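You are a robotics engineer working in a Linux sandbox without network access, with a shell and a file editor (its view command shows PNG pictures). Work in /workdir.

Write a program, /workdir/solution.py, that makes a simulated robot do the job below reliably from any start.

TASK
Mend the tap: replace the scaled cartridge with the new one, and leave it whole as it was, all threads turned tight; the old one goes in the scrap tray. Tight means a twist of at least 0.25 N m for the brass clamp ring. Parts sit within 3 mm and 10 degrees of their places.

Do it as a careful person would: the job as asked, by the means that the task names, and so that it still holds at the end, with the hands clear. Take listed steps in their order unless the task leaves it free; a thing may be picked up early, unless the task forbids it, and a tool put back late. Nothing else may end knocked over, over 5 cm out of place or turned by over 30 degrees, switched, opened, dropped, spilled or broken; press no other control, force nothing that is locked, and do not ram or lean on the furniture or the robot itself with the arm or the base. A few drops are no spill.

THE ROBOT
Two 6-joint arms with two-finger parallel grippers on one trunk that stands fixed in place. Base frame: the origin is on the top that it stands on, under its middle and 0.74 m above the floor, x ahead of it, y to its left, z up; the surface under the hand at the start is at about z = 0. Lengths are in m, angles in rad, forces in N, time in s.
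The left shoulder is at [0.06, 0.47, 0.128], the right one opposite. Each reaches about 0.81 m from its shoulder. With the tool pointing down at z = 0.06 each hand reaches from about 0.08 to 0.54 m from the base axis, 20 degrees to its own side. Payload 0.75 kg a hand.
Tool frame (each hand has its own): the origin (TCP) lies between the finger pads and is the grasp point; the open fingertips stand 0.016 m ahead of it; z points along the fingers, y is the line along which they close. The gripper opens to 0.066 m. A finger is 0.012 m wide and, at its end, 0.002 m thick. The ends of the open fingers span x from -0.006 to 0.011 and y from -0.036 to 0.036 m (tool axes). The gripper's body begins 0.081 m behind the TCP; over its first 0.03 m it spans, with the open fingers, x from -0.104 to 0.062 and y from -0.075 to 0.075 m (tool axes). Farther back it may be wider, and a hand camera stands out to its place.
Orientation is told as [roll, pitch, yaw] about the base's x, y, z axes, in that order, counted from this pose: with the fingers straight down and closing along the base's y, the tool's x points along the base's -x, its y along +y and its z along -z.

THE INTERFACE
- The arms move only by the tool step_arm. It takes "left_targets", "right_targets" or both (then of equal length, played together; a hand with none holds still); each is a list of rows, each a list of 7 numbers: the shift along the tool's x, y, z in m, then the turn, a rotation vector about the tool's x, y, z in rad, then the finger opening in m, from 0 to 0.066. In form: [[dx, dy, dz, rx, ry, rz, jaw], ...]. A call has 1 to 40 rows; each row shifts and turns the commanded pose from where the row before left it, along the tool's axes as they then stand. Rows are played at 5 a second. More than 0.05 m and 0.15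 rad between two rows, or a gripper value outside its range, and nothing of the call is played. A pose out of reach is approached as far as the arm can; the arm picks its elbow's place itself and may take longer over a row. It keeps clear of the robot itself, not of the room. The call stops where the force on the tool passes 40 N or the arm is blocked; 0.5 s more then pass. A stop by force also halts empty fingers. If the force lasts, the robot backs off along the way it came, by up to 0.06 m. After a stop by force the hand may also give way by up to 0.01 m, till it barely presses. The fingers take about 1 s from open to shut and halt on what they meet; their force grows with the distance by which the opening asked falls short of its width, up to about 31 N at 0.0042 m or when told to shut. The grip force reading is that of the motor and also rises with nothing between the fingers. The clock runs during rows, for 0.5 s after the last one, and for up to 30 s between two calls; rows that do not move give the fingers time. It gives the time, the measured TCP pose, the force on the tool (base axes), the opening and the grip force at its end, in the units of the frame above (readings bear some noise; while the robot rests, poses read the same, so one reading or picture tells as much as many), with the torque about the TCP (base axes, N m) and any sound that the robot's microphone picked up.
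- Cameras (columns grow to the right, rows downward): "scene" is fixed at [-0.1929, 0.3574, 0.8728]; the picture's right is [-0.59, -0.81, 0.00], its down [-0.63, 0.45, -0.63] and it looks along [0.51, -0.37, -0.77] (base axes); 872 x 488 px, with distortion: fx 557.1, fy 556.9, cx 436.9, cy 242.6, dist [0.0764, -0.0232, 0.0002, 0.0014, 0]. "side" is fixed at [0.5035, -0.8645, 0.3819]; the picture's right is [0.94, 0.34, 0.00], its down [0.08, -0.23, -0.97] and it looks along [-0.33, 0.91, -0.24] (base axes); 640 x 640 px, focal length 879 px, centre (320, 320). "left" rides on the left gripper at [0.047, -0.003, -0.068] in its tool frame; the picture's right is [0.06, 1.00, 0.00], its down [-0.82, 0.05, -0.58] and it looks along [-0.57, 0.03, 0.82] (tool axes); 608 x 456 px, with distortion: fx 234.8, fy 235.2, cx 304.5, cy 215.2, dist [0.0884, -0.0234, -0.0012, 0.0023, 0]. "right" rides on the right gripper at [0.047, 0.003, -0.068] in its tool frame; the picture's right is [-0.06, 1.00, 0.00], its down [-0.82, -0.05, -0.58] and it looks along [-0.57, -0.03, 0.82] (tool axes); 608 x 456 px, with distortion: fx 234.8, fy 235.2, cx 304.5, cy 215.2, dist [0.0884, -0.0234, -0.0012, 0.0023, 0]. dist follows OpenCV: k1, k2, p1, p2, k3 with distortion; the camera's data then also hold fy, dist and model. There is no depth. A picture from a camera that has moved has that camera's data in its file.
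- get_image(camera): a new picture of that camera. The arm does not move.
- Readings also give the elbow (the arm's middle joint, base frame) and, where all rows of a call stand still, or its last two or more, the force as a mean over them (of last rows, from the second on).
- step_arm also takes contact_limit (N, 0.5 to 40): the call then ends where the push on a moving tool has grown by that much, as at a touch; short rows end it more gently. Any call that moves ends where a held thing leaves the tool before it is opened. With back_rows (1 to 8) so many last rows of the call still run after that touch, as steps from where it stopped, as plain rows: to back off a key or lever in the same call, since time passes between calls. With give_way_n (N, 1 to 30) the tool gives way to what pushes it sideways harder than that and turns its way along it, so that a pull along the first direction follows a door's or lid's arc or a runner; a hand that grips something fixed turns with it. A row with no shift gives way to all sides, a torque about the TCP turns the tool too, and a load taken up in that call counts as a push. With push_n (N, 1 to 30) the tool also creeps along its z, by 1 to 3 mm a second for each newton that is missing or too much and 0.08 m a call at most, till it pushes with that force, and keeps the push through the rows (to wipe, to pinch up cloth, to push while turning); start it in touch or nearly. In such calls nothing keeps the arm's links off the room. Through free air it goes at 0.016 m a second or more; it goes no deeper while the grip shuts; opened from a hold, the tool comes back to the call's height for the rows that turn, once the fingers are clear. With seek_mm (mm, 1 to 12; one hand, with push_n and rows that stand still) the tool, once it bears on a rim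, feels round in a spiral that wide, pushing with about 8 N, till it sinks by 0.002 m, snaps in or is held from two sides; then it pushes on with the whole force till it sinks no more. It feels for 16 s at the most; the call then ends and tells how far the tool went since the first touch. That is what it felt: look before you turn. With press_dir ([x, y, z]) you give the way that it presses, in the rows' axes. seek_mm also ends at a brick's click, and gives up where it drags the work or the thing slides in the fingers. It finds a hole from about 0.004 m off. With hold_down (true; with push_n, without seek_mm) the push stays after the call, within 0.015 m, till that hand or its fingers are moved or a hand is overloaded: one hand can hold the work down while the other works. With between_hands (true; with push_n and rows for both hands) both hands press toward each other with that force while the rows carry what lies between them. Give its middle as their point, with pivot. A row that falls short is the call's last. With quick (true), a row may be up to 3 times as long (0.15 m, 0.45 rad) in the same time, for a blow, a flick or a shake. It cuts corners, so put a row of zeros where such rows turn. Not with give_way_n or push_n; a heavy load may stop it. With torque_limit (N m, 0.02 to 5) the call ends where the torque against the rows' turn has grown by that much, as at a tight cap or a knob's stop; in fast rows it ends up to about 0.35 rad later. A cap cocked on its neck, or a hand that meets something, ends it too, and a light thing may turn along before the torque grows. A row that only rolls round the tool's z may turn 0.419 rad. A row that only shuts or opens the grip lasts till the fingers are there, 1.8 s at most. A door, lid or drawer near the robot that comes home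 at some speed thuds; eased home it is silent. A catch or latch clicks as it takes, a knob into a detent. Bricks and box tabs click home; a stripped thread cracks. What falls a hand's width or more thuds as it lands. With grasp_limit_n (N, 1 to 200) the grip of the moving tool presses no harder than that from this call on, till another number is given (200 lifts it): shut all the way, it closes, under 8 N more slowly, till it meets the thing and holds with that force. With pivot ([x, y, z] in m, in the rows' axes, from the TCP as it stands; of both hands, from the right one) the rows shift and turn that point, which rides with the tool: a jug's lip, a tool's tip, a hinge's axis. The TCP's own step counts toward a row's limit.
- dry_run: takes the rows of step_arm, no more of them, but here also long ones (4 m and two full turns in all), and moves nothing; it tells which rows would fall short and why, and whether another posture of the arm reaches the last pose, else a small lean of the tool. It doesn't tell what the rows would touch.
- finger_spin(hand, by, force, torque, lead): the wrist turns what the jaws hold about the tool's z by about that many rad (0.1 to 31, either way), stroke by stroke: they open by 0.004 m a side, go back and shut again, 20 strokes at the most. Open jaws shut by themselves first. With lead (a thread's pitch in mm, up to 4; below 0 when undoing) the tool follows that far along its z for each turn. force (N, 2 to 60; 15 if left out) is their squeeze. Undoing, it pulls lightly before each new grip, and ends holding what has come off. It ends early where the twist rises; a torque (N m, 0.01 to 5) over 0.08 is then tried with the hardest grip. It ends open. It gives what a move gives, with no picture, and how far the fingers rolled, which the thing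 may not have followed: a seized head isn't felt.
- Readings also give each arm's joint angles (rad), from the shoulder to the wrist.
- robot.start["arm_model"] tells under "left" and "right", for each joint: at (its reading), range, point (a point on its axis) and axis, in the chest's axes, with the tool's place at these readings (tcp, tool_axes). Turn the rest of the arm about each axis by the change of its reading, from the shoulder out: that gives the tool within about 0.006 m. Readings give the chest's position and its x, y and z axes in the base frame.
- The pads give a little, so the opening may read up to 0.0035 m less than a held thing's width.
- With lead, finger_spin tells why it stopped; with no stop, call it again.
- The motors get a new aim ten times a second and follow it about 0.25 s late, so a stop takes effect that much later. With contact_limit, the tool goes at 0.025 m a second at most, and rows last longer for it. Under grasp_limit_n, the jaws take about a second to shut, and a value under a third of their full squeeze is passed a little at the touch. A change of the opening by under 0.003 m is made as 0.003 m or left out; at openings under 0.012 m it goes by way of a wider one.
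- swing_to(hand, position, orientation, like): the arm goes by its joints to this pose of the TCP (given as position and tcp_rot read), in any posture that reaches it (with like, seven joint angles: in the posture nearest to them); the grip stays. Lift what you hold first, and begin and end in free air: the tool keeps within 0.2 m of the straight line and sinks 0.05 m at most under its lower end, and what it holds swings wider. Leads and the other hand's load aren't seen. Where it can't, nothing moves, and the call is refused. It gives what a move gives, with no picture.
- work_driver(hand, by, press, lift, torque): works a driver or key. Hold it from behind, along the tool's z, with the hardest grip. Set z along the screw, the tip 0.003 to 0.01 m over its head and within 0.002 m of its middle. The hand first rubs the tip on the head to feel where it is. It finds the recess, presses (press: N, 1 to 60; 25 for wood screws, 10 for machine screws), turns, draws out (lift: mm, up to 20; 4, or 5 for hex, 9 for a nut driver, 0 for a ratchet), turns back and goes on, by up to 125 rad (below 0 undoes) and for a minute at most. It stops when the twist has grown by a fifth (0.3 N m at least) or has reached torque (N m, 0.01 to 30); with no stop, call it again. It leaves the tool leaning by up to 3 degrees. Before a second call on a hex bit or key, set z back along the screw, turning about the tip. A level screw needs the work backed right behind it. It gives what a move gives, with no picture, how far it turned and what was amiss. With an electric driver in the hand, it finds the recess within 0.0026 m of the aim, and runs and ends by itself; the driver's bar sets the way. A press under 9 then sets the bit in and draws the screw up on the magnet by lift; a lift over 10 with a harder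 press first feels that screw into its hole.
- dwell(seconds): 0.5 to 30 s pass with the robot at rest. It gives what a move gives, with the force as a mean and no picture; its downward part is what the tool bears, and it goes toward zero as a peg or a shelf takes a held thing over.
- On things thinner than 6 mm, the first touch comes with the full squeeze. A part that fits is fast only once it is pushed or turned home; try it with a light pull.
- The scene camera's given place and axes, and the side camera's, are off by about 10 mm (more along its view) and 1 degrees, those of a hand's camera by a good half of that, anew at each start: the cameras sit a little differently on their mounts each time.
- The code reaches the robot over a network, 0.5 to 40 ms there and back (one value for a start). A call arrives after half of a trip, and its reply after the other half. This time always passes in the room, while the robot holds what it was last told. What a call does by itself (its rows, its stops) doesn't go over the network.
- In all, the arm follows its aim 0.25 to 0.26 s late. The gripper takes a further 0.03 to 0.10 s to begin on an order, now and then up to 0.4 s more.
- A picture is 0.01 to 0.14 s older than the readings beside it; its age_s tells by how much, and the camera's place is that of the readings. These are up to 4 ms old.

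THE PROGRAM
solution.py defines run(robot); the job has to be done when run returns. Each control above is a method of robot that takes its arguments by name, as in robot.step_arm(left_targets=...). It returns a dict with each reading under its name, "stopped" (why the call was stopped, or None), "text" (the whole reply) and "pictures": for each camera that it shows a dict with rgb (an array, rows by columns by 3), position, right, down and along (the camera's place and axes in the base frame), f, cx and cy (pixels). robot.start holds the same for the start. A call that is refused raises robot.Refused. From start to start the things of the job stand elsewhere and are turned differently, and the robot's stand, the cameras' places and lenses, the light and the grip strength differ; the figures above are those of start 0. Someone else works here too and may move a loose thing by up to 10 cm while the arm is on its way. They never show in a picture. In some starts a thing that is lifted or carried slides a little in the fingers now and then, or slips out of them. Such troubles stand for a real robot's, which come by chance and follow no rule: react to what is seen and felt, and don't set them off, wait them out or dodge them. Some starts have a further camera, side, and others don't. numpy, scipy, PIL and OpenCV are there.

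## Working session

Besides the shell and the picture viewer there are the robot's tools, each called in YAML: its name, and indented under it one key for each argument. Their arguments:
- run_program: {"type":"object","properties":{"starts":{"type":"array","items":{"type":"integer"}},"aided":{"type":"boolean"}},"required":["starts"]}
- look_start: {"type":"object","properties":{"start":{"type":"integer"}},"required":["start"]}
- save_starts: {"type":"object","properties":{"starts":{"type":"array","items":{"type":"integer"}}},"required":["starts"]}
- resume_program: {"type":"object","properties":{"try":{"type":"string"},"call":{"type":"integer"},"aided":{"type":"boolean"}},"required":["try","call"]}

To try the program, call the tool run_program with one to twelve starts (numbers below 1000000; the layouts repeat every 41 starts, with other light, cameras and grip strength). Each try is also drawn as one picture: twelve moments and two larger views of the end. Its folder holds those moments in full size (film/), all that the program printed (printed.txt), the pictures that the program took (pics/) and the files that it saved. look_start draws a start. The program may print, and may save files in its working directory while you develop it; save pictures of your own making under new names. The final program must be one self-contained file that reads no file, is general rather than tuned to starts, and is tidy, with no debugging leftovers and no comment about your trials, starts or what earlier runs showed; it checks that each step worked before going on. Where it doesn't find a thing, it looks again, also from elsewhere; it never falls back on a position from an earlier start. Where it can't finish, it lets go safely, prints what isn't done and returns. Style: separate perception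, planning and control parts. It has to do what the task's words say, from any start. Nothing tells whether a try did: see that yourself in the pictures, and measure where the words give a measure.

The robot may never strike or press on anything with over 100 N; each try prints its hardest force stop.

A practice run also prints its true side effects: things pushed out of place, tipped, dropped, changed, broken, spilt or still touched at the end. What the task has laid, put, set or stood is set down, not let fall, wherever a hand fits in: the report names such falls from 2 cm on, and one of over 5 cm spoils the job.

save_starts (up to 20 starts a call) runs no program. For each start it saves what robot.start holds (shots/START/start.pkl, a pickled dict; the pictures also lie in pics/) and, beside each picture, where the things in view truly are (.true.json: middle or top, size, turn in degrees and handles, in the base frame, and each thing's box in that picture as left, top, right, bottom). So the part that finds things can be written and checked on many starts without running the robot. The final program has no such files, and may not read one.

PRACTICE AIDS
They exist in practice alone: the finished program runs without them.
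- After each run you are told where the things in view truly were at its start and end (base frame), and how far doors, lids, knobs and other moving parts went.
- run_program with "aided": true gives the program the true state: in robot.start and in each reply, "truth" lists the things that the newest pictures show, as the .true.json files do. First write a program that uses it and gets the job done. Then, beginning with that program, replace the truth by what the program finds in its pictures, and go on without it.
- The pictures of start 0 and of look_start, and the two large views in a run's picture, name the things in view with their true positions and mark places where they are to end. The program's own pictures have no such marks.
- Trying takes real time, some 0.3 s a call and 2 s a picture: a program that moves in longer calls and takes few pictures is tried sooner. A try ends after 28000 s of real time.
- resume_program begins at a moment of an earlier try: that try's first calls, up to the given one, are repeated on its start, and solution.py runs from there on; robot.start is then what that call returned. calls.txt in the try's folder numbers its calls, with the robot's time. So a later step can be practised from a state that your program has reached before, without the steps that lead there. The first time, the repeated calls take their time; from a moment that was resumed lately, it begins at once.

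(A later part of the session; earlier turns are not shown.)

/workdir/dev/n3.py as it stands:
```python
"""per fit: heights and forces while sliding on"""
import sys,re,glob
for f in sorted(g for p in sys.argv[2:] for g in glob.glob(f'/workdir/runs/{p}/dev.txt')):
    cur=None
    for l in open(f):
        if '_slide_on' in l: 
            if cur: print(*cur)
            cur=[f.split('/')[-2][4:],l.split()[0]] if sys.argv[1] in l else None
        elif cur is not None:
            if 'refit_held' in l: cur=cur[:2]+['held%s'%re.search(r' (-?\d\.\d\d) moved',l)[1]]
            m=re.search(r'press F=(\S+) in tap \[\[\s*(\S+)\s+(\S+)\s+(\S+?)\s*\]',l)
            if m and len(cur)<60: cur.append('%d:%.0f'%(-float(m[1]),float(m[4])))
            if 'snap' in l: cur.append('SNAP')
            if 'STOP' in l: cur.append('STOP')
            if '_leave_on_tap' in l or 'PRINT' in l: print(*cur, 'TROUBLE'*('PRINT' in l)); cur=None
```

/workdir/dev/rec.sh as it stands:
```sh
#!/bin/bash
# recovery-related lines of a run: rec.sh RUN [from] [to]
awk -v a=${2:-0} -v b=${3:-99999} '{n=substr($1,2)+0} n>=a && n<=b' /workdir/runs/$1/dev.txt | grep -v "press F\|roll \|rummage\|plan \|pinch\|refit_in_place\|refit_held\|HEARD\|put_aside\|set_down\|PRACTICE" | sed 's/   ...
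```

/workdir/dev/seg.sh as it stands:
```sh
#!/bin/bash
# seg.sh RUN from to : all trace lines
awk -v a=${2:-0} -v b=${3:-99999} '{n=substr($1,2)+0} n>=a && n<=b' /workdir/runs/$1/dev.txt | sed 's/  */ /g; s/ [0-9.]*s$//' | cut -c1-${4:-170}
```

run_program:
  starts: [200,201,202,203,204,205,206,207,208,209,210,211]
  aided: false

```text
start 200: the program ran to its end; ended at 669 s after 410 calls; force stops 0; side effects: none; picture: runs/033_start200/film.png
truly, at the start (base frame, m): spare basin tap middle [0.197, -0.07, 0.055], turned -142.0 degrees; new cartridge middle [0.277, 0.297, 0.042], turned 103.0 degrees; chrome dome middle [0.21, -0.086, 0.117], turned -142.0 degrees; chrome lever middle [0.185, -0.055, 0.15], turned -142.0 degrees; scrap top [0.334, -0.335, 0.004], turned -76.0 degrees; scrap tray middle [0.334, -0.335, 0.018], turned -76.0 degrees; blue shorts middle [0.539, -0.399, 0.033], its own corners (two of the hem, then the upper outer ends) [[0.493, -0.389, 0.001], [0.502, -0.519, 0.001], [0.607, -0.517, 0.006], [0.632, -0.369, 0.002]], the middle of its top edge [0.559, -0.475, 0.001], 18% lying open; cartridge board middle [0.311, 0.231, 0.004], turned -100.0 degrees; tap leaflet middle [0.561, -0.065, 0.133], turned -89.0 degrees; iron middle [0.14, 0.77, 0.215], turned 70.0 degrees
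truly, at the end (base frame, m): spare basin tap middle [0.197, -0.07, 0.055], turned -142.0 degrees; new cartridge middle [0.209, -0.087, 0.118], turned -141.0 degrees; chrome dome middle [0.21, -0.086, 0.117], turned -142.0 degrees; chrome lever middle [0.185, -0.055, 0.15], turned -141.0 degrees; scaled cartridge middle [0.331, -0.335, 0.038], turned 153.0 degrees; scrap top [0.334, -0.335, 0.004], turned -76.0 degrees; scrap tray middle [0.334, -0.335, 0.018], turned -76.0 degrees; cartridge board middle [0.311, 0.231, 0.004], turned -100.0 degrees; iron heat dial middle [0.145, 0.784, 0.218], turned to 0.0 degrees (shut 0.0, open 270.0); blue shorts middle [0.539, -0.399, 0.033], its own corners (two of the hem, then the upper outer ends) [[0.493, -0.389, 0.001], [0.502, -0.519, 0.001], [0.607, -0.517, 0.006], [0.632, -0.369, 0.002]], the middle of its top edge [0.559, -0.475, 0.001], 18% lying open; iron middle [0.14, 0.77, 0.215], turned 70.0 degrees
truly, parts that move: iron heat dial turns from 0 (shut) to 270 (open) degrees: 0 at the start, 0 to 0 on the way, 0 at the end
#410 The tap is mended.

start 201: the program ran to its end; ended at 705 s after 451 calls; force stops 0; side effects: none; picture: runs/033_start201/film.png
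truly, at the start (base frame, m): spare basin tap middle [0.314, 0.144, 0.055], turned -90.0 degrees; new cartridge middle [0.221, 0.409, 0.034], turned 8.0 degrees; chrome dome middle [0.334, 0.143, 0.117], turned -90.0 degrees; chrome lever middle [0.294, 0.144, 0.15], turned -90.0 degrees; scrap top [0.276, -0.145, 0.004], turned -64.0 degrees; cartridge board middle [0.367, 0.353, 0.004], turned -119.0 degrees; blue shorts middle [0.539, -0.299, 0.033], its own corners (two of the hem, then the upper outer ends) [[0.493, -0.289, 0.001], [0.502, -0.419, 0.001], [0.607, -0.417, 0.006], [0.632, -0.269, 0.002]], the middle of its top edge [0.559, -0.375, 0.001], 18% lying open
truly, at the end (base frame, m): spare basin tap middle [0.319, 0.141, 0.055], turned -93.0 degrees; new cartridge middle [0.339, 0.139, 0.118], turned -93.0 degrees; chrome dome middle [0.339, 0.14, 0.117], turned -93.0 degrees; chrome lever middle [0.3, 0.142, 0.15], turned -93.0 degrees; scaled cartridge middle [0.275, -0.144, 0.038], turned -127.0 degrees; scrap top [0.276, -0.145, 0.004], turned -64.0 degrees; cartridge board middle [0.367, 0.353, 0.004], turned -119.0 degrees; blue shorts middle [0.539, -0.299, 0.033], its own corners (two of the hem, then the upper outer ends) [[0.493, -0.289, 0.001], [0.502, -0.419, 0.001], [0.607, -0.417, 0.006], [0.632, -0.269, 0.002]], the middle of its top edge [0.559, -0.375, 0.001], 18% lying open; scrap tray middle [0.276, -0.145, 0.018], turned -64.0 degrees
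#451 The tap is mended.

start 202: the program ran to its end; ended at 913 s after 548 calls; force stops 0; side effects: none; picture: runs/033_start202/film.png
truly, at the start (base frame, m): spare basin tap middle [0.243, -0.033, 0.055], turned -121.0 degrees; new cartridge middle [0.327, 0.361, 0.019], turned 104.0 degrees; chrome dome middle [0.26, -0.043, 0.117], turned -121.0 degrees; chrome lever middle [0.226, -0.022, 0.15], turned -121.0 degrees; scrap top [0.264, -0.306, 0.004], turned -90.0 degrees; scrap tray middle [0.264, -0.306, 0.018], turned -90.0 degrees; tap leaflet middle [0.548, 0.014, 0.133], turned -94.0 degrees; cartridge board middle [0.32, 0.227, 0.004], turned -59.0 degrees; blue shorts middle [0.539, -0.399, 0.033], its own corners (two of the hem, then the upper outer ends) [[0.493, -0.389, 0.001], [0.502, -0.519, 0.001], [0.607, -0.517, 0.006], [0.632, -0.369, 0.002]], the middle of its top edge [0.559, -0.475, 0.001], 18% lying open
truly, at the end (base frame, m): spare basin tap middle [0.243, -0.033, 0.055], turned -121.0 degrees; new cartridge middle [0.259, -0.045, 0.118], turned -123.0 degrees; brass clamp ring middle [0.26, -0.043, 0.113], turned 84.0 degrees; chrome dome middle [0.26, -0.043, 0.117], turned -109.0 degrees; chrome lever middle [0.226, -0.024, 0.15], turned -120.0 degrees; scaled cartridge middle [0.263, -0.306, 0.038], turned -151.0 degrees; scrap top [0.264, -0.306, 0.004], turned -90.0 degrees; scrap tray middle [0.264, -0.306, 0.018], turned -90.0 degrees; cartridge board middle [0.32, 0.227, 0.004], turned -59.0 degrees; blue shorts middle [0.539, -0.399, 0.033], its own corners (two of the hem, then the upper outer ends) [[0.493, -0.389, 0.001], [0.502, -0.519, 0.001], [0.607, -0.517, 0.006], [0.632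, -0.369, 0.002]], the middle of its top edge [0.559, -0.475, 0.001], 18% lying open; iron middle [0.14, 0.77, 0.215], turned 70.0 degrees
truly, parts that move: iron heat dial turns from 0 (shut) to 270 (open) degrees: 0 at the start, 0 to 0 on the way, 0 at the end
#407 Trouble: the dome is not where it was.
#548 The tap is mended.

start 203: the program ran to its end; ended at 700 s after 434 calls; force stops 0; side effects: none; picture: runs/033_start203/film.png
truly, at the start (base frame, m): spare basin tap middle [0.187, 0.048, 0.055], turned -111.0 degrees; new cartridge middle [0.321, 0.342, 0.042], turned -38.0 degrees; chrome dome middle [0.206, 0.041, 0.117], turned -111.0 degrees; chrome lever middle [0.169, 0.055, 0.15], turned -111.0 degrees; scrap top [0.237, -0.242, 0.004], turned -70.0 degrees; cartridge board middle [0.27, 0.308, 0.004], turned -76.0 degrees; tap leaflet middle [0.525, 0.051, 0.133], turned -85.0 degrees; scrap tray middle [0.237, -0.242, 0.018], turned -70.0 degrees; blue shorts middle [0.539, -0.299, 0.033], its own corners (two of the hem, then the upper outer ends) [[0.493, -0.289, 0.001], [0.502, -0.419, 0.001], [0.607, -0.417, 0.006], [0.632, -0.269, 0.002]], the middle of its top edge [0.559, -0.375, 0.001], 18% lying open
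truly, at the end (base frame, m): spare basin tap middle [0.187, 0.048, 0.055], turned -111.0 degrees; new cartridge middle [0.206, 0.04, 0.118], turned -113.0 degrees; chrome dome middle [0.206, 0.041, 0.117], turned -111.0 degrees; chrome lever middle [0.169, 0.055, 0.15], turned -111.0 degrees; scaled cartridge middle [0.236, -0.24, 0.038], turned -177.0 degrees; scrap top [0.237, -0.242, 0.004], turned -70.0 degrees; cartridge board middle [0.27, 0.308, 0.004], turned -76.0 degrees; scrap tray middle [0.237, -0.242, 0.018], turned -70.0 degrees; blue shorts middle [0.539, -0.299, 0.033], its own corners (two of the hem, then the upper outer ends) [[0.493, -0.289, 0.001], [0.502, -0.419, 0.001], [0.607, -0.417, 0.006], [0.632, -0.269, 0.002]], the middle of its top edge [0.559, -0.375, 0.001], 18% lying open
#434 The tap is mended.

start 204: the program ran to its end; ended at 908 s after 547 calls; force stops 0; side effects: none; picture: runs/033_start204/film.png
truly, at the start (base frame, m): spare basin tap middle [0.26, -0.049, 0.055], turned -82.0 degrees; new cartridge middle [0.341, 0.27, 0.042], turned 25.0 degrees; chrome dome middle [0.28, -0.047, 0.117], turned -82.0 degrees; chrome lever middle [0.241, -0.052, 0.15], turned -82.0 degrees; scrap top [0.337, -0.262, 0.004], turned -85.0 degrees; tap leaflet middle [0.546, 0.011, 0.133], turned -90.0 degrees; scrap tray middle [0.337, -0.262, 0.018], turned -85.0 degrees; cartridge board middle [0.292, 0.294, 0.004], turned -90.0 degrees
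truly, at the end (base frame, m): spare basin tap middle [0.26, -0.049, 0.055], turned -82.0 degrees; new cartridge middle [0.28, -0.048, 0.118], turned -80.0 degrees; brass clamp ring middle [0.28, -0.046, 0.113], turned -151.0 degrees; chrome dome middle [0.28, -0.046, 0.117], turned -82.0 degrees; chrome lever middle [0.241, -0.052, 0.15], turned -83.0 degrees; scaled cartridge middle [0.338, -0.262, 0.038], turned -92.0 degrees; scrap top [0.337, -0.262, 0.004], turned -85.0 degrees; cartridge board middle [0.292, 0.294, 0.004], turned -90.0 degrees; scrap tray middle [0.337, -0.262, 0.018], turned -85.0 degrees; blue shorts middle [0.539, -0.399, 0.033], its own corners (two of the hem, then the upper outer ends) [[0.493, -0.389, 0.001], [0.502, -0.519, 0.001], [0.607, -0.517, 0.006], [0.632, -0.369, 0.002]], the middle of its top edge [0.559, -0.475, 0.001], 18% lying open; iron middle [0.14, 0.77, 0.215], turned 70.0 degrees
truly, parts that move: iron heat dial turns from 0 (shut) to 270 (open) degrees: 0 at the start, 0 to 0 on the way, 0 at the end
#209 Trouble: the scaled cartridge slipped out of the fingers.
#336 Trouble: the clamp ring is not where it was.
#547 The tap is mended.

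start 205: the program ran to its end; ended at 691 s after 437 calls; force stops 0; side effects: none; picture: runs/033_start205/film.png
truly, at the start (base frame, m): spare basin tap middle [0.226, 0.099, 0.055], turned -75.0 degrees; new cartridge middle [0.302, 0.354, 0.042], turned -153.0 degrees; chrome dome middle [0.245, 0.105, 0.117], turned -75.0 degrees; chrome lever middle [0.207, 0.094, 0.15], turned -75.0 degrees; scrap top [0.244, -0.141, 0.004], turned -81.0 degrees; cartridge board middle [0.257, 0.362, 0.004], turned -61.0 degrees; tap leaflet middle [0.527, 0.162, 0.133], turned -81.0 degrees; blue shorts middle [0.539, -0.299, 0.033], its own corners (two of the hem, then the upper outer ends) [[0.493, -0.289, 0.001], [0.502, -0.419, 0.001], [0.607, -0.417, 0.006], [0.632, -0.269, 0.002]], the middle of its top edge [0.559, -0.375, 0.001], 18% lying open
truly, at the end (base frame, m): spare basin tap middle [0.227, 0.101, 0.055], turned -73.0 degrees; new cartridge middle [0.247, 0.105, 0.118], turned -74.0 degrees; chrome dome middle [0.246, 0.107, 0.117], turned -73.0 degrees; chrome lever middle [0.208, 0.095, 0.15], turned -73.0 degrees; scaled cartridge middle [0.245, -0.142, 0.038], turned -90.0 degrees; scrap top [0.244, -0.141, 0.004], turned -81.0 degrees; cartridge board middle [0.257, 0.362, 0.004], turned -61.0 degrees; scrap tray middle [0.244, -0.141, 0.018], turned -81.0 degrees; blue shorts middle [0.539, -0.299, 0.033], its own corners (two of the hem, then the upper outer ends) [[0.493, -0.289, 0.001], [0.502, -0.419, 0.001], [0.607, -0.417, 0.006], [0.632, -0.269, 0.002]], the middle of its top edge [0.559, -0.375, 0.001], 18% lying open; tap leaflet middle [0.527, 0.162, 0.133], turned -81.0 degrees
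#437 The tap is mended.

start 206: the program ran to its end; ended at 836 s after 516 calls; force stops 0; side effects: none; picture: runs/033_start206/film.png
truly, at the start (base frame, m): spare basin tap middle [0.255, 0.03, 0.055], turned -47.0 degrees; new cartridge middle [0.302, 0.287, 0.042], turned 96.0 degrees; chrome dome middle [0.269, 0.043, 0.117], turned -47.0 degrees; chrome lever middle [0.24, 0.016, 0.15], turned -47.0 degrees; scrap top [0.287, -0.262, 0.004], turned -112.0 degrees; cartridge board middle [0.251, 0.252, 0.004], turned -116.0 degrees; tap leaflet middle [0.528, 0.009, 0.133], turned -88.0 degrees; scrap tray middle [0.287, -0.262, 0.018], turned -112.0 degrees
truly, at the end (base frame, m): spare basin tap middle [0.255, 0.03, 0.055], turned -47.0 degrees; new cartridge middle [0.27, 0.043, 0.118], turned -46.0 degrees; chrome dome middle [0.269, 0.043, 0.117], turned -48.0 degrees; chrome lever middle [0.24, 0.017, 0.15], turned -48.0 degrees; scaled cartridge middle [0.287, -0.263, 0.038], turned -96.0 degrees; scrap top [0.287, -0.262, 0.004], turned -112.0 degrees; scrap tray middle [0.287, -0.262, 0.018], turned -112.0 degrees; cartridge board middle [0.251, 0.252, 0.004], turned -116.0 degrees; blue shorts middle [0.539, -0.349, 0.033], its own corners (two of the hem, then the upper outer ends) [[0.493, -0.339, 0.001], [0.502, -0.469, 0.001], [0.607, -0.467, 0.006], [0.632, -0.319, 0.002]], the middle of its top edge [0.559, -0.425, 0.001], 18% lying open; iron heat dial middle [0.145, 0.834, 0.218], turned to 0.0 degrees (shut 0.0, open 270.0)
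truly, parts that move: iron heat dial turns from 0 (shut) to 270 (open) degrees: 0 at the start, 0 to 0 on the way, 0 at the end
#311 Trouble: the clamp ring slipped out of the fingers.
#516 The tap is mended.

start 207: the program ran to its end; ended at 856 s after 495 calls; force stops 0; side effects: none; picture: runs/033_start207/film.png
truly, at the start (base frame, m): spare basin tap middle [0.191, 0.034, 0.055], turned -76.0 degrees; new cartridge middle [0.3, 0.222, 0.042], turned -152.0 degrees; chrome dome middle [0.211, 0.039, 0.117], turned -76.0 degrees; chrome lever middle [0.172, 0.029, 0.15], turned -76.0 degrees; scrap top [0.303, -0.281, 0.004], turned -118.0 degrees; cartridge board middle [0.296, 0.266, 0.004], turned -111.0 degrees; scrap tray middle [0.303, -0.281, 0.018], turned -118.0 degrees; tap leaflet middle [0.553, 0.013, 0.133], turned -83.0 degrees
truly, at the end (base frame, m): spare basin tap middle [0.192, 0.035, 0.055], turned -75.0 degrees; new cartridge middle [0.211, 0.039, 0.118], turned -77.0 degrees; chrome dome middle [0.211, 0.04, 0.117], turned -76.0 degrees; chrome lever middle [0.172, 0.034, 0.15], turned -81.0 degrees; scaled cartridge middle [0.303, -0.283, 0.038], turned -87.0 degrees; scrap top [0.303, -0.281, 0.004], turned -118.0 degrees; scrap tray middle [0.303, -0.281, 0.018], turned -118.0 degrees; cartridge board middle [0.296, 0.266, 0.004], turned -111.0 degrees; iron heat dial middle [0.145, 0.784, 0.218], turned to 0.0 degrees (shut 0.0, open 270.0); blue shorts middle [0.539, -0.399, 0.033], its own corners (two of the hem, then the upper outer ends) [[0.493, -0.389, 0.001], [0.502, -0.519, 0.001], [0.607, -0.517, 0.006], [0.632, -0.369, 0.002]], the middle of its top edge [0.559, -0.475, 0.001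], 18% lying open; iron middle [0.14, 0.77, 0.215], turned 70.0 degrees
truly, parts that move: iron heat dial turns from 0 (shut) to 270 (open) degrees: 0 at the start, 0 to 0 on the way, 0 at the end
#358 Trouble: the dome is not where it was.
#495 The tap is mended.

start 208: the program ran to its end; ended at 1073 s after 701 calls; force stops 0; side effects: none; picture: runs/033_start208/film.png
truly, at the start (base frame, m): spare basin tap middle [0.22, 0.049, 0.055], turned -114.0 degrees; new cartridge middle [0.151, 0.339, 0.017], turned 96.0 degrees; chrome dome middle [0.238, 0.041, 0.117], turned -114.0 degrees; chrome lever middle [0.202, 0.057, 0.15], turned -114.0 degrees; scrap top [0.314, -0.257, 0.004], turned -96.0 degrees; cartridge board middle [0.264, 0.38, 0.004], turned -75.0 degrees; tap leaflet middle [0.532, 0.119, 0.133], turned -90.0 degrees; scrap tray middle [0.314, -0.257, 0.018], turned -96.0 degrees; blue shorts middle [0.539, -0.299, 0.033], its own corners (two of the hem, then the upper outer ends) [[0.493, -0.289, 0.001], [0.502, -0.419, 0.001], [0.607, -0.417, 0.006], [0.632, -0.269, 0.002]], the middle of its top edge [0.559, -0.375, 0.001], 18% lying open
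truly, at the end (base frame, m): spare basin tap middle [0.22, 0.049, 0.055], turned -114.0 degrees; new cartridge middle [0.238, 0.04, 0.118], turned -112.0 degrees; chrome dome middle [0.238, 0.041, 0.117], turned -114.0 degrees; chrome lever middle [0.202, 0.056, 0.15], turned -112.0 degrees; scaled cartridge middle [0.314, -0.256, 0.038], turned -149.0 degrees; scrap top [0.314, -0.257, 0.004], turned -96.0 degrees; cartridge board middle [0.264, 0.38, 0.004], turned -75.0 degrees; scrap tray middle [0.314, -0.257, 0.018], turned -96.0 degrees; blue shorts middle [0.539, -0.299, 0.033], its own corners (two of the hem, then the upper outer ends) [[0.493, -0.289, 0.001], [0.502, -0.419, 0.001], [0.607, -0.417, 0.006], [0.632, -0.269, 0.002]], the middle of its top edge [0.559, -0.375, 0.001], 18% lying open
#476 Trouble: the new cartridge does not go on.
#701 The tap is mended.

start 209: the program ran to its end; ended at 702 s after 442 calls; force stops 0; side effects: none; picture: runs/033_start209/film.png
truly, at the start (base frame, m): spare basin tap middle [0.24, 0.024, 0.055], turned -59.0 degrees; new cartridge middle [0.209, 0.283, 0.034], turned 9.0 degrees; chrome dome middle [0.258, 0.034, 0.117], turned -59.0 degrees; chrome lever middle [0.224, 0.014, 0.15], turned -59.0 degrees; scrap top [0.291, -0.23, 0.004], turned -70.0 degrees; tap leaflet middle [0.528, 0.161, 0.133], turned -75.0 degrees; scrap tray middle [0.291, -0.23, 0.018], turned -70.0 degrees; cartridge board middle [0.278, 0.39, 0.004], turned -82.0 degrees; blue shorts middle [0.539, -0.299, 0.033], its own corners (two of the hem, then the upper outer ends) [[0.493, -0.289, 0.001], [0.502, -0.419, 0.001], [0.607, -0.417, 0.006], [0.632, -0.269, 0.002]], the middle of its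 top edge [0.559, -0.375, 0.001], 18% lying open
truly, at the end (base frame, m): spare basin tap middle [0.241, 0.025, 0.055], turned -58.0 degrees; new cartridge middle [0.259, 0.035, 0.118], turned -60.0 degrees; chrome dome middle [0.258, 0.036, 0.117], turned -58.0 degrees; chrome lever middle [0.224, 0.015, 0.15], turned -59.0 degrees; scaled cartridge middle [0.29, -0.231, 0.038], turned -92.0 degrees; scrap top [0.291, -0.23, 0.004], turned -70.0 degrees; cartridge board middle [0.278, 0.39, 0.004], turned -82.0 degrees; scrap tray middle [0.291, -0.23, 0.018], turned -70.0 degrees; blue shorts middle [0.539, -0.299, 0.033], its own corners (two of the hem, then the upper outer ends) [[0.493, -0.289, 0.001], [0.502, -0.419, 0.001], [0.607, -0.417, 0.006], [0.632, -0.269, 0.002]], the middle of its top edge [0.559, -0.375, 0.001], 18% lying open; tap leaflet middle [0.528, 0.161, 0.133], turned -75.0 degrees
#442 The tap is mended.

start 210: the program ran to its end; ended at 806 s after 484 calls; force stops 0; side effects: none; picture: runs/033_start210/film.png
truly, at the start (base frame, m): spare basin tap middle [0.18, 0.008, 0.055], turned -91.0 degrees; new cartridge middle [0.148, 0.183, 0.018], turned -58.0 degrees; chrome dome middle [0.2, 0.008, 0.117], turned -91.0 degrees; chrome lever middle [0.16, 0.009, 0.15], turned -91.0 degrees; scrap top [0.24, -0.192, 0.004], turned -108.0 degrees; scrap tray middle [0.24, -0.192, 0.018], turned -108.0 degrees; cartridge board middle [0.273, 0.263, 0.004], turned -103.0 degrees; tap leaflet middle [0.527, 0.063, 0.133], turned -101.0 degrees
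truly, at the end (base frame, m): spare basin tap middle [0.181, 0.009, 0.055], turned -91.0 degrees; new cartridge middle [0.2, 0.008, 0.118], turned -91.0 degrees; chrome dome middle [0.201, 0.009, 0.117], turned -90.0 degrees; chrome lever middle [0.161, 0.01, 0.15], turned -91.0 degrees; scaled cartridge middle [0.241, -0.195, 0.038], turned -92.0 degrees; scrap top [0.24, -0.192, 0.004], turned -108.0 degrees; cartridge board middle [0.273, 0.263, 0.004], turned -103.0 degrees; scrap tray middle [0.24, -0.192, 0.018], turned -108.0 degrees; blue shorts middle [0.539, -0.349, 0.033], its own corners (two of the hem, then the upper outer ends) [[0.493, -0.339, 0.001], [0.502, -0.469, 0.001], [0.607, -0.467, 0.006], [0.632, -0.319, 0.002]], the middle of its top edge [0.559, -0.425, 0.001], 18% lying open; iron heat dial middle [0.145, 0.834, 0.218], turned to 0.0 degrees (shut 0.0, open 270.0)
truly, parts that move: iron heat dial turns from 0 (shut) to 270 (open) degrees: 0 at the start, 0 to 0 on the way, 0 at the end
#484 The tap is mended.

start 211: the program ran to its end; ended at 737 s after 457 calls; force stops 0; side effects: none; picture: runs/033_start211/film.png
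truly, at the start (base frame, m): spare basin tap middle [0.187, 0.085, 0.055], turned -157.0 degrees; new cartridge middle [0.237, 0.453, 0.034], turned -93.0 degrees; chrome dome middle [0.195, 0.067, 0.117], turned -157.0 degrees; chrome lever middle [0.18, 0.103, 0.15], turned -157.0 degrees; scrap top [0.25, -0.181, 0.004], turned -86.0 degrees; cartridge board middle [0.191, 0.337, 0.004], turned -87.0 degrees; blue shorts middle [0.489, -0.299, 0.033], its own corners (two of the hem, then the upper outer ends) [[0.443, -0.289, 0.001], [0.452, -0.419, 0.001], [0.557, -0.417, 0.006], [0.582, -0.269, 0.002]], the middle of its top edge [0.509, -0.375, 0.001], 18% lying open; tap leaflet middle [0.487, 0.045, 0.133], turned -79.0 degrees; scrap tray middle [0.25, -0.181, 0.018], turned -86.0 degrees
truly, at the end (base frame, m): spare basin tap middle [0.187, 0.085, 0.055], turned -157.0 degrees; new cartridge middle [0.193, 0.066, 0.118], turned -156.0 degrees; chrome dome middle [0.195, 0.067, 0.117], turned -158.0 degrees; chrome lever middle [0.179, 0.103, 0.15], turned -156.0 degrees; scaled cartridge middle [0.246, -0.18, 0.038], turned -179.0 degrees; scrap top [0.25, -0.181, 0.004], turned -86.0 degrees; cartridge board middle [0.191, 0.337, 0.004], turned -87.0 degrees; blue shorts middle [0.489, -0.299, 0.033], its own corners (two of the hem, then the upper outer ends) [[0.443, -0.289, 0.001], [0.452, -0.419, 0.001], [0.557, -0.417, 0.006], [0.582, -0.269, 0.002]], the middle of its top edge [0.509, -0.375, 0.001], 18% lying open; scrap tray middle [0.25, -0.181, 0.018], turned -86.0 degrees
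#457 The tap is mended.
```

```bash
cd /workdir && cp -r src dev/src_v033 && ls runs/033_start207 | grep -v jpg; dev/seg.sh 033_start207 440 500 170; echo; dev/rec.sh 033_start202 395 500
```

```text
calls.txt
cases.pkl
dev.txt
film
film.png
log.pkl
pics
printed.txt
solution.py
#440 press F=-0 in tap [[ 0.4 -0.1 14. ] mm, lean [-0.3 -0.1], yaw -0.0] w 0.0564 Fz 4.7
#441 press F=-0 in tap [[ 0.3 0.1 11.7] mm, lean [-0.3 -0.1], yaw 0.0] w 0.0564 Fz 5.6
#442 press F=-0 in tap [[0.6 0.2 9.6] mm, lean [-0.4 -0.1], yaw 0.0] w 0.0564 Fz 6.0
#443 press F=-0 in tap [[-0.8 0.2 6.7] mm, lean [-0. -0.], yaw -0.0] w 0.0564 Fz 5.3
#444 press F=-0 in tap [[0.2 0. 3.3] mm, lean [-0.2 -0. ], yaw -0.1] w 0.0564 Fz 5.8
#445 press F=-0 in tap [[0.5 0. 0.9] mm, lean [-0.3 -0. ], yaw -0.2] w 0.0564 Fz 8.3
#446 press F=-0 in tap [[0.7 0. 0.8] mm, lean [-0.3 0.1], yaw 0.0] w 0.0564 Fz 14.4
#447 press F=-4 in tap [[0.6 0.2 0.8] mm, lean [-0.3 0. ], yaw -0.1] w 0.0564 Fz 13.9
#448 press F=-8 in tap [[0.6 0.2 0.7] mm, lean [-0.3 -0. ], yaw -0.2] w 0.0564 Fz 20.5
#449 HEARD snap
#449 press F=-12 in tap [[-0.2 0.1 -0.1] mm, lean [-0.2 -0. ], yaw -0.2] w 0.0564 Fz 24.7
#449 _leave_on_tap left t=801
#453 refit_in_place tap 0.54 moved [ 0.1 -0.1 -0.6] yaw -0.1 tilt 0.2 lean 0.1 yaw -74.7
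#453 snap_on lever t=804
#453 _slide_on lever t=804
#453 plan lever L 0.39 w 42 lean 10 roll -22; standing lean 0
#453 plan lever R 2.48 w 42 lean 29 roll -8; standing lean 19
#456 refit_in_place lever 0.50 moved [ 0.1 0.1 -0.1] yaw 0.3 tilt 0.5 lean 11.3 yaw -29.2
#458 refit_in_place lever 0.41 moved [0.1 0.2 0.7] yaw 0.2 tilt 0.3 lean 11.5 yaw -29.0
#459 pinch lever 0.0403 force 32.6
#462 refit_held lever 0.44 moved [ 0.2 -0.1 -0. ] yaw -0.4 tilt 0.4 lean 0.5 yaw -75.2
#462 refit_in_place tap 0.68 moved [-0.2 0.1 0.2] yaw -0.0 tilt 0.2 lean 0.2 yaw -74.7
#466 press F=-0 in tap [[ 0.5 -0.1 15.7] mm, lean [-0.1 0.1], yaw 0.0] w 0.0403 Fz 3.2
#467 press F=-0 in tap [[ 0.6 0.5 14.1] mm, lean [-0.2 0. ], yaw 0.1] w 0.0403 Fz 8.7
#468 press F=-0 in tap [[-0.9 0.9 11.4] mm, lean [ 0.1 -0.1], yaw -0.0] w 0.04 Fz 3.8
#469 press F=-0 in tap [[-0.5 0.9 10.5] mm, lean [ 0. -0.2], yaw 0.1] w 0.04 Fz 6.2
#470 press F=-4 in tap [[-0.5 1.1 6.6] mm, lean [ 0.1 -0. ], yaw 0.2] w 0.04 Fz 5.5
#471 press F=-0 in tap [[-0.3 0.8 5.9] mm, lean [-0. -0.], yaw 0.2] w 0.04 Fz 5.3
#472 press F=-4 in tap [[-0.6 1.1 2.7] mm, lean [-0. -0.1], yaw 0.3] w 0.04 Fz 7.0
#473 press F=-4 in tap [[0. 0.9 1.8] mm, lean [-0.3 0. ], yaw 0.3] w 0.0394 Fz 15.2
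#474 press F=-8 in tap [[0.1 1.1 0.9] mm, lean [-0.6 -0.1], yaw 0.4] w 0.0394 Fz 14.7
#475 press F=-12 in tap [[0.1 1.1 1. ] mm, lean [-0.7 -0.1], yaw 0.2] w 0.0394 Fz 13.7
#476 press F=-16 in tap [[-0. 1.1 1. ] mm, lean [-0.6 -0.1], yaw 0.2] w 0.0394 Fz 16.4
#477 press F=-20 in tap [[-0.3 0.8 -0.8] mm, lean [-0.3 0. ], yaw 0.3] w 0.0387 Fz 14.1
#478 press F=-20 in tap [[-0.3 1.1 -4.3] mm, lean [-0.3 -0. ], yaw 0.4] w 0.0384 Fz 26.4
#478 _leave_on_tap left t=833
#482 refit_in_place tap 0.44 moved [ 0.1 -0.2 0.4] yaw 0.2 tilt 0.7 lean 0.7 yaw -74.5
#482 _press_top left lever . t=837
#486 press F=-0 z 184.1 w 0.017 Fz 5.0
#487 press F=-0 z 179.2 w 0.017 Fz 1.4
#488 press F=-0 z 179.0 w 0.0174 Fz 18.7
#489 press F=-4 z 179.0 w 0.0174 Fz 21.0
#490 press F=-8 z 179.0 w 0.0174 Fz 18.9
#491 HEARD snap
#491 press F=-12 z 177.9 w 0.0167 Fz 21.5
#495 PRINT The tap is mended.

#404 snap_on dome t=671
#404 _slide_on dome t=671
#407 PRINT Trouble: the dome is not where it was.
#408 snap_on dome t=677
#408 _slide_on dome t=677
#408 _study tap t=677
#421 study tap 0.74 moved [-0.1 -0.4 0.1] yaw -0.2 tilt 0.0 lean 0.0 yaw -120.6
#421 _study dome t=698
#435 locate dome 0.21 moved [-20. 54.3 16.4] yaw 0.0 tilt 103.4 lean 103.5 yaw -120.0
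#435 study dome 0.00 moved [-109.4 246.5 2.4] yaw 120.0 tilt 0.1 lean 0.0 yaw 0.0
#435 _search dome 0.14 . t=728
#448 locate dome 0.39 moved [-31.4 72.3 -6.2] yaw 0.0 tilt 178.4 lean 178.3 yaw -122.9
#448 _study dome t=763
#468 locate dome 0.46 moved [-0.2 0.8 8.3] yaw 0.0 tilt 178.4 lean 0.2 yaw -132.5
#468 study dome 0.48 moved [-0.3 0.8 8.3] yaw -9.8 tilt 178.3 lean 0.0 yaw -132.7
```

View /workdir/runs/033_start207/film.png

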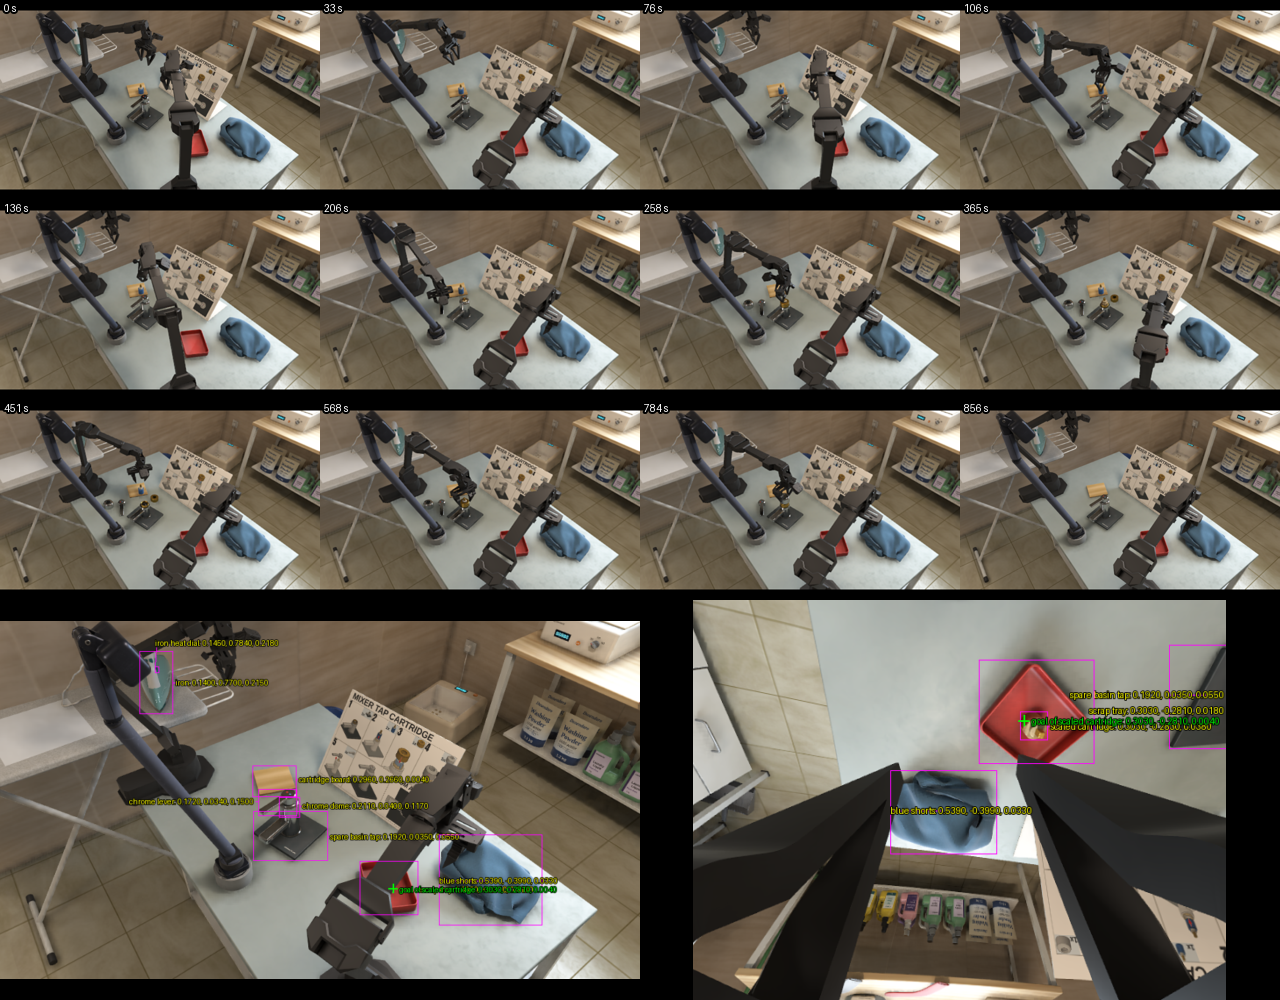

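```bash
cd /workdir && for r in runs/033_*; do echo -n "$r peak M: "; awk '/_tighten/{f=1} /snap_on dome/{f=0} f&&/ roll /{for(i=1;i<=NF;i++) if($i=="M"&&$(i+1)>m) m=$(i+1); n++} END{print m, n, "steps"}' $r/dev.txt; done; python dev/n3.py "new cartridge" '033_*' | cut -c1-330; dev/seg.sh 033_start208 255 345 150 | grep -v "rummage"
```

```text
runs/033_start200 peak M: 0.66 7 steps
runs/033_start201 peak M: 0.64 9 steps
runs/033_start202 peak M: 0.66 4 steps
runs/033_start203 peak M: 0.64 5 steps
runs/033_start204 peak M: 0.63 15 steps
runs/033_start205 peak M: 0.71 12 steps
runs/033_start206 peak M: 0.66 11 steps
runs/033_start207 peak M: 0.7 4 steps
runs/033_start208 peak M: 0.66 12 steps
runs/033_start209 peak M: 0.72 3 steps
runs/033_start210 peak M: 0.76 3 steps
runs/033_start211 peak M: 0.65 4 steps
start200 #222 held0.55 0:26 0:26 4:19 4:15 0:12 0:4 0:1 0:0 4:0 8:0 12:0 
start201 #242 held0.54 0:26 0:22 0:17 0:15 0:15 4:10 4:6 4:2 4:0 4:-0 8:-0 12:-0 
start202 #233 held0.46 0:26 0:26 4:21 4:17 0:12 0:10 0:9 4:4 4:2 4:1 8:0 8:0 12:0 
start203 #242 held0.39 0:25 0:23 0:20 0:20 4:18 0:16 0:15 0:15 4:12 4:8 4:5 4:2 4:-1 4:-1 8:-1 12:-1 
start204 #282 held0.48 0:26 0:22 0:17 0:13 0:8 0:2 0:-0 0:1 4:1 8:-0 8:-0 12:-0 
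start205 #233 held0.47 0:27 0:25 0:24 0:22 0:20 0:20 4:17 0:16 0:15 0:15 4:10 4:7 4:3 4:1 4:-0 4:-1 8:-2 8:-2 12:-2 
start206 #244 held0.39 0:28 0:26 0:25 0:22 0:20 0:19 4:15 0:13 0:11 0:8 0:6 0:4 0:2 0:2 4:-0 4:-0 8:-0 12:-0 
start207 #235 held0.38 0:24 0:20 0:18 0:15 0:12 0:12 4:10 4:6 4:4 4:2 4:1 4:1 8:1 12:1 
start208 #228 held0.35 0:28 0:26 0:26 4:26 8:26 12:26 0:28 0:27 0:26 4:26 8:26 12:26 0:26 0:26 4:26 8:26 12:26 0:26 0:26 4:26 8:26 12:26 0:26 0:26 4:26 8:26 12:26 0:25 0:24 4:24 8:24 12:24 0:26 0:24 0:24 4:23 8:23 12:23 0:26 0:26 4:26 8:26 12:25 0:25 0:25 4:25 8:25 12:26 0:27 0:25 0:25 4:25 8:25 12:25 0:26 0:25 0:25 TROUBLE
start208 #488 held0.30 0:26 0:22 0:20 0:18 0:16 0:16 4:11 4:8 4:6 4:0 4:-1 8:-1 12:-1 16:-1 
start209 #237 held0.44 0:25 0:20 0:19 0:18 0:17 0:14 0:14 4:11 4:7 4:6 4:2 4:0 4:0 8:0 12:0 
start210 #240 held0.42 0:26 0:24 0:22 0:20 0:19 4:18 0:18 4:15 4:14 4:10 4:7 4:7 8:6 12:6 0:6 4:5 8:1 8:0 12:-0 
start211 #244 held0.43 0:28 0:26 0:26 4:24 4:22 4:17 0:16 0:13 0:12 0:11 0:10 4:8 4:4 4:2 4:0 4:0 8:0 12:0 
#257 refit_in_place new cartridge 0.55 moved [0.3 0.2 0.5] yaw 0.2 tilt 0.4 lean 90.3 yaw 104.8
#258 pinch new cartridge 0.0371 force 33.3
#258 _hand_over left t=461
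#263 refit_held new cartridge 0.55 moved [ 1.8 -1.2 -0.7] yaw -0.1 tilt 0.3 lean 65.8 yaw -170.2
#265 refit_offered new cartridge 0.57 moved [0.1 1.8 3.3] yaw 0.5 tilt 1.1 lean 65.4 yaw -170.5
#267 refit_offered new cartridge 0.57 moved [ 0.2 -0.7 0.2] yaw 0.1 tilt 0.6 lean 65.0 yaw -170.6
#270 refit_offered new cartridge 0.40 moved [ 0.1 -0.4 0.2] yaw 1.1 tilt 0.5 lean 64.9 yaw -169.8
#271 pinch new cartridge 0.0337 force 32.9
#274 put_aside right t=494
#283 refit_held new cartridge 0.39 moved [0.1 0.3 0.3] yaw 1.4 tilt 0.2 lean 0.3 yaw -58.3
#283 set_down right . t=518
#287 press F=0 in tap [[146.9 -21.7 -84.2] mm, lean [0.5 0. ], yaw 55.9] w 0.0337 Fz 15.8
#291 refit_in_place new cartridge 0.54 moved [-0.4 -0.1 -0.2] yaw -0.3 tilt 0.5 lean 0.5 yaw -60.3
#291 _study new cartridge t=526
#306 locate new cartridge 0.56 moved [ 0.1 -0. -0.2] yaw 86.2 tilt 0.6 lean 0.2 yaw 25.9
#306 study new cartridge 0.52 moved [ 0.1 -0. -0.2] yaw -1.9 tilt 0.5 lean 0.0 yaw -62.2
#306 plan new cartridge L 0.24 w 35 lean 0 roll 47; standing lean 0
#306 plan new cartridge R 0.36 w 35 lean 10 roll -33; standing lean 10
#312 refit_in_place new cartridge 0.58 moved [ 2.1 -2.8 0.1] yaw 1.3 tilt 0.4 lean 0.4 yaw -60.9
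#318 refit_in_place new cartridge 0.46 moved [-0. -0.2 0.3] yaw 0.5 tilt 0.1 lean 0.3 yaw -60.4
#319 pinch new cartridge 0.0333 force 32.7
#323 refit_held new cartridge 0.35 moved [-0.1 0.7 2.2] yaw 0.6 tilt 0.6 lean 0.9 yaw -115.3
#323 refit_in_place tap 0.60 moved [-0.1 -1.2 0.2] yaw 1.1 tilt 0.5 lean 0.7 yaw -114.7
#328 press F=-0 in tap [[-0.2 0.6 27.8] mm, lean [-0.3 -0.1], yaw 0.2] w 0.0333 Fz 4.9
#329 press F=-0 in tap [[ 0.6 0.4 26.3] mm, lean [-0.1 -0.5], yaw 0.3] w 0.0333 Fz 12.6
#330 press F=-0 in tap [[ 1.7 0.6 25.8] mm, lean [-0.6 -0.4], yaw -0.0] w 0.0333 Fz 10.2
#331 press F=-4 in tap [[ 1.5 0.5 25.6] mm, lean [-0.4 -0.6], yaw -0.3] w 0.0333 Fz 13.3
#332 press F=-8 in tap [[ 1.5 0.4 25.6] mm, lean [-0.4 -0.6], yaw -0.3] w 0.0333 Fz 16.6
#333 press F=-12 in tap [[ 1.4 0.3 25.7] mm, lean [-0.5 -0.5], yaw -0.1] w 0.0333 Fz 12.6
#337 press F=-0 in tap [[-0.6 1.2 28.1] mm, lean [-0.2 -0.2], yaw 0.1] w 0.0333 Fz 5.6
#338 press F=-0 in tap [[ 0.2 1.5 26.8] mm, lean [-0.3 -0.3], yaw 0.1] w 0.0333 Fz 6.0
#339 press F=-0 in tap [[ 0. 1.6 26. ] mm, lean [-0.3 -0.4], yaw 0.2] w 0.0333 Fz 3.9
#340 press F=-4 in tap [[ 0. 1.6 26. ] mm, lean [-0.3 -0.4], yaw 0.2] w 0.0333 Fz 15.2
#341 press F=-8 in tap [[ 0.1 1.5 26. ] mm, lean [-0.3 -0.4], yaw -0.3] w 0.0333 Fz 11.0
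#342 press F=-12 in tap [[ 0.1 1.5 26. ] mm, lean [-0.3 -0.4], yaw -0.2] w 0.0333 Fz 19.4
#344 press F=-0 in tap [[-0.5 -0.3 25.9] mm, lean [-0.1 -0.1], yaw 0.5] w 0.0333 Fz 9.2
#345 press F=-0 in tap [[ 0. 0.4 25.7] mm, lean [-0.2 -0.3], yaw 0.1] w 0.0333 Fz 14.4
```

```bash
cd /workdir && grep "refit_in_place tap\|_unscrew\|_screw_down\|_tighten\|_slide_on\|take_off\|scrap\|calibrated\|pinch" runs/033_start201/dev.txt | sed 's/  */ /g; s/ [0-9.]*s$//' | cut -c1-120
```

```text
#55 calibrated left [ 0. 0.3 -0.3 -1.6 2.6 0.8] 9 views 
#74 calibrated right [-0. -0.1 0. 2.6 1.7 -0.4] 7 views 
#74 rummage scrap tray 0.58 lean 0.1 yaw -64.0
#74 take_off lever t=153
#80 refit_in_place tap 0.59 moved [ 0. -0.6 0.2] yaw 0.1 tilt 0.2 lean 0.2 yaw -90.3
#84 refit_in_place tap 0.55 moved [ 0.3 -0.4 0.3] yaw -0.1 tilt 0.1 lean 0.2 yaw -90.4
#88 pinch lever 0.0405 force 33.2
#110 take_off dome t=213
#113 refit_in_place tap 0.63 moved [ 0. 0.8 -0.6] yaw 0.3 tilt 0.1 lean 0.2 yaw -90.2
#115 refit_in_place tap 0.58 moved [-0.1 -0.4 -0.3] yaw 0.0 tilt 0.0 lean 0.2 yaw -90.1
#116 pinch dome 0.0546 force 33.1
#138 take_off clamp ring t=245
#138 _unscrew t=245
#142 refit_in_place tap 0.63 moved [-0.1 0.1 0.3] yaw 0.1 tilt 0.2 lean 0.4 yaw -90.0
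#146 refit_in_place tap 0.47 moved [ 0. 0.1 -0. ] yaw -0.1 tilt 0.3 lean 0.7 yaw -90.2
#147 pinch clamp ring 0.05 force 33.2
#154 pinch clamp ring 0.05 force 32.5
#160 pinch clamp ring 0.0489 force 32.8
#167 pinch clamp ring 0.0487 force 32.9
#170 pinch clamp ring 0.0487 force 33.0
#189 scrap scaled cartridge t=325
#189 _study scrap tray t=325
#203 refit_in_place scrap tray 0.74 moved [-0.7 0.4 -0.1] yaw 0.3 tilt 0.4 lean 0.4 yaw -63.7
#203 study scrap tray 0.74 moved [-0.7 0.4 -0.1] yaw 0.3 tilt 0.4 lean 0.4 yaw -63.7
#209 refit_in_place tap 0.38 moved [ 0.3 -0.4 -0.2] yaw 0.1 tilt 0.6 lean 0.1 yaw -90.0
#213 refit_in_place tap 0.36 moved [ 1.1 -0. -0.3] yaw 0.4 tilt 0.6 lean 0.6 yaw -89.6
#216 pinch scaled cartridge 0.0336 force 32.7
#230 refit_in_place scrap tray 0.66 moved [ 0.1 -0.8 -0.8] yaw 0.1 tilt 0.4 lean 0.6 yaw -63.6
#242 _slide_on new cartridge t=407
#274 pinch new cartridge 0.0336 force 33.0
#278 refit_in_place tap 0.54 moved [ 3.9 -2.5 0.2] yaw -2.6 tilt 0.7 lean 0.5 yaw -92.3
#298 refit_in_place tap 0.68 moved [ 0. -1. 0.4] yaw -0.0 tilt 0.6 lean 0.1 yaw -92.3
#299 _slide_on clamp ring t=489
#308 pinch clamp ring 0.0498 force 33.0
#311 refit_in_place tap 0.65 moved [-0.2 0.6 0.1] yaw -0.1 tilt 0.1 lean 0.2 yaw -92.3
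#323 refit_in_place tap 0.58 moved [ 0. -0. -0.1] yaw 0.2 tilt 0.1 lean 0.2 yaw -92.2
#323 _screw_down t=520
#325 refit_in_place tap 0.59 moved [-0.3 -0.3 -0.2] yaw -0.1 tilt 0.4 lean 0.2 yaw -92.3
#327 refit_in_place tap 0.47 moved [-0. 0.2 -0.5] yaw 0.3 tilt 0.4 lean 0.6 yaw -92.0
#328 pinch clamp ring 0.0485 force 33.0
#339 pinch clamp ring 0.0496 force 32.7
#352 pinch clamp ring 0.05 force 32.8
#361 pinch clamp ring 0.0498 force 33.2
#365 _tighten left t=607
#371 pinch clamp ring 0.0498 force 32.7
#383 _slide_on dome t=623
#389 pinch dome 0.0546 force 32.8
#393 refit_in_place tap 0.70 moved [0.5 0.2 0.3] yaw -0.3 tilt 0.7 lean 0.1 yaw -92.3
#416 refit_in_place tap 0.61 moved [0.2 0.1 0.6] yaw 0.1 tilt 0.2 lean 0.1 yaw -92.2
#416 _slide_on lever t=662
#423 pinch lever 0.0395 force 33.1
#427 refit_in_place tap 0.71 moved [-0.5 -0.6 -0.6] yaw -0.2 tilt 0.1 lean 0.1 yaw -92.4
#448 refit_in_place tap 0.53 moved [ 0.6 -0.1 0.9] yaw 0.1 tilt 0.1 lean 0.1 yaw -92.3
```

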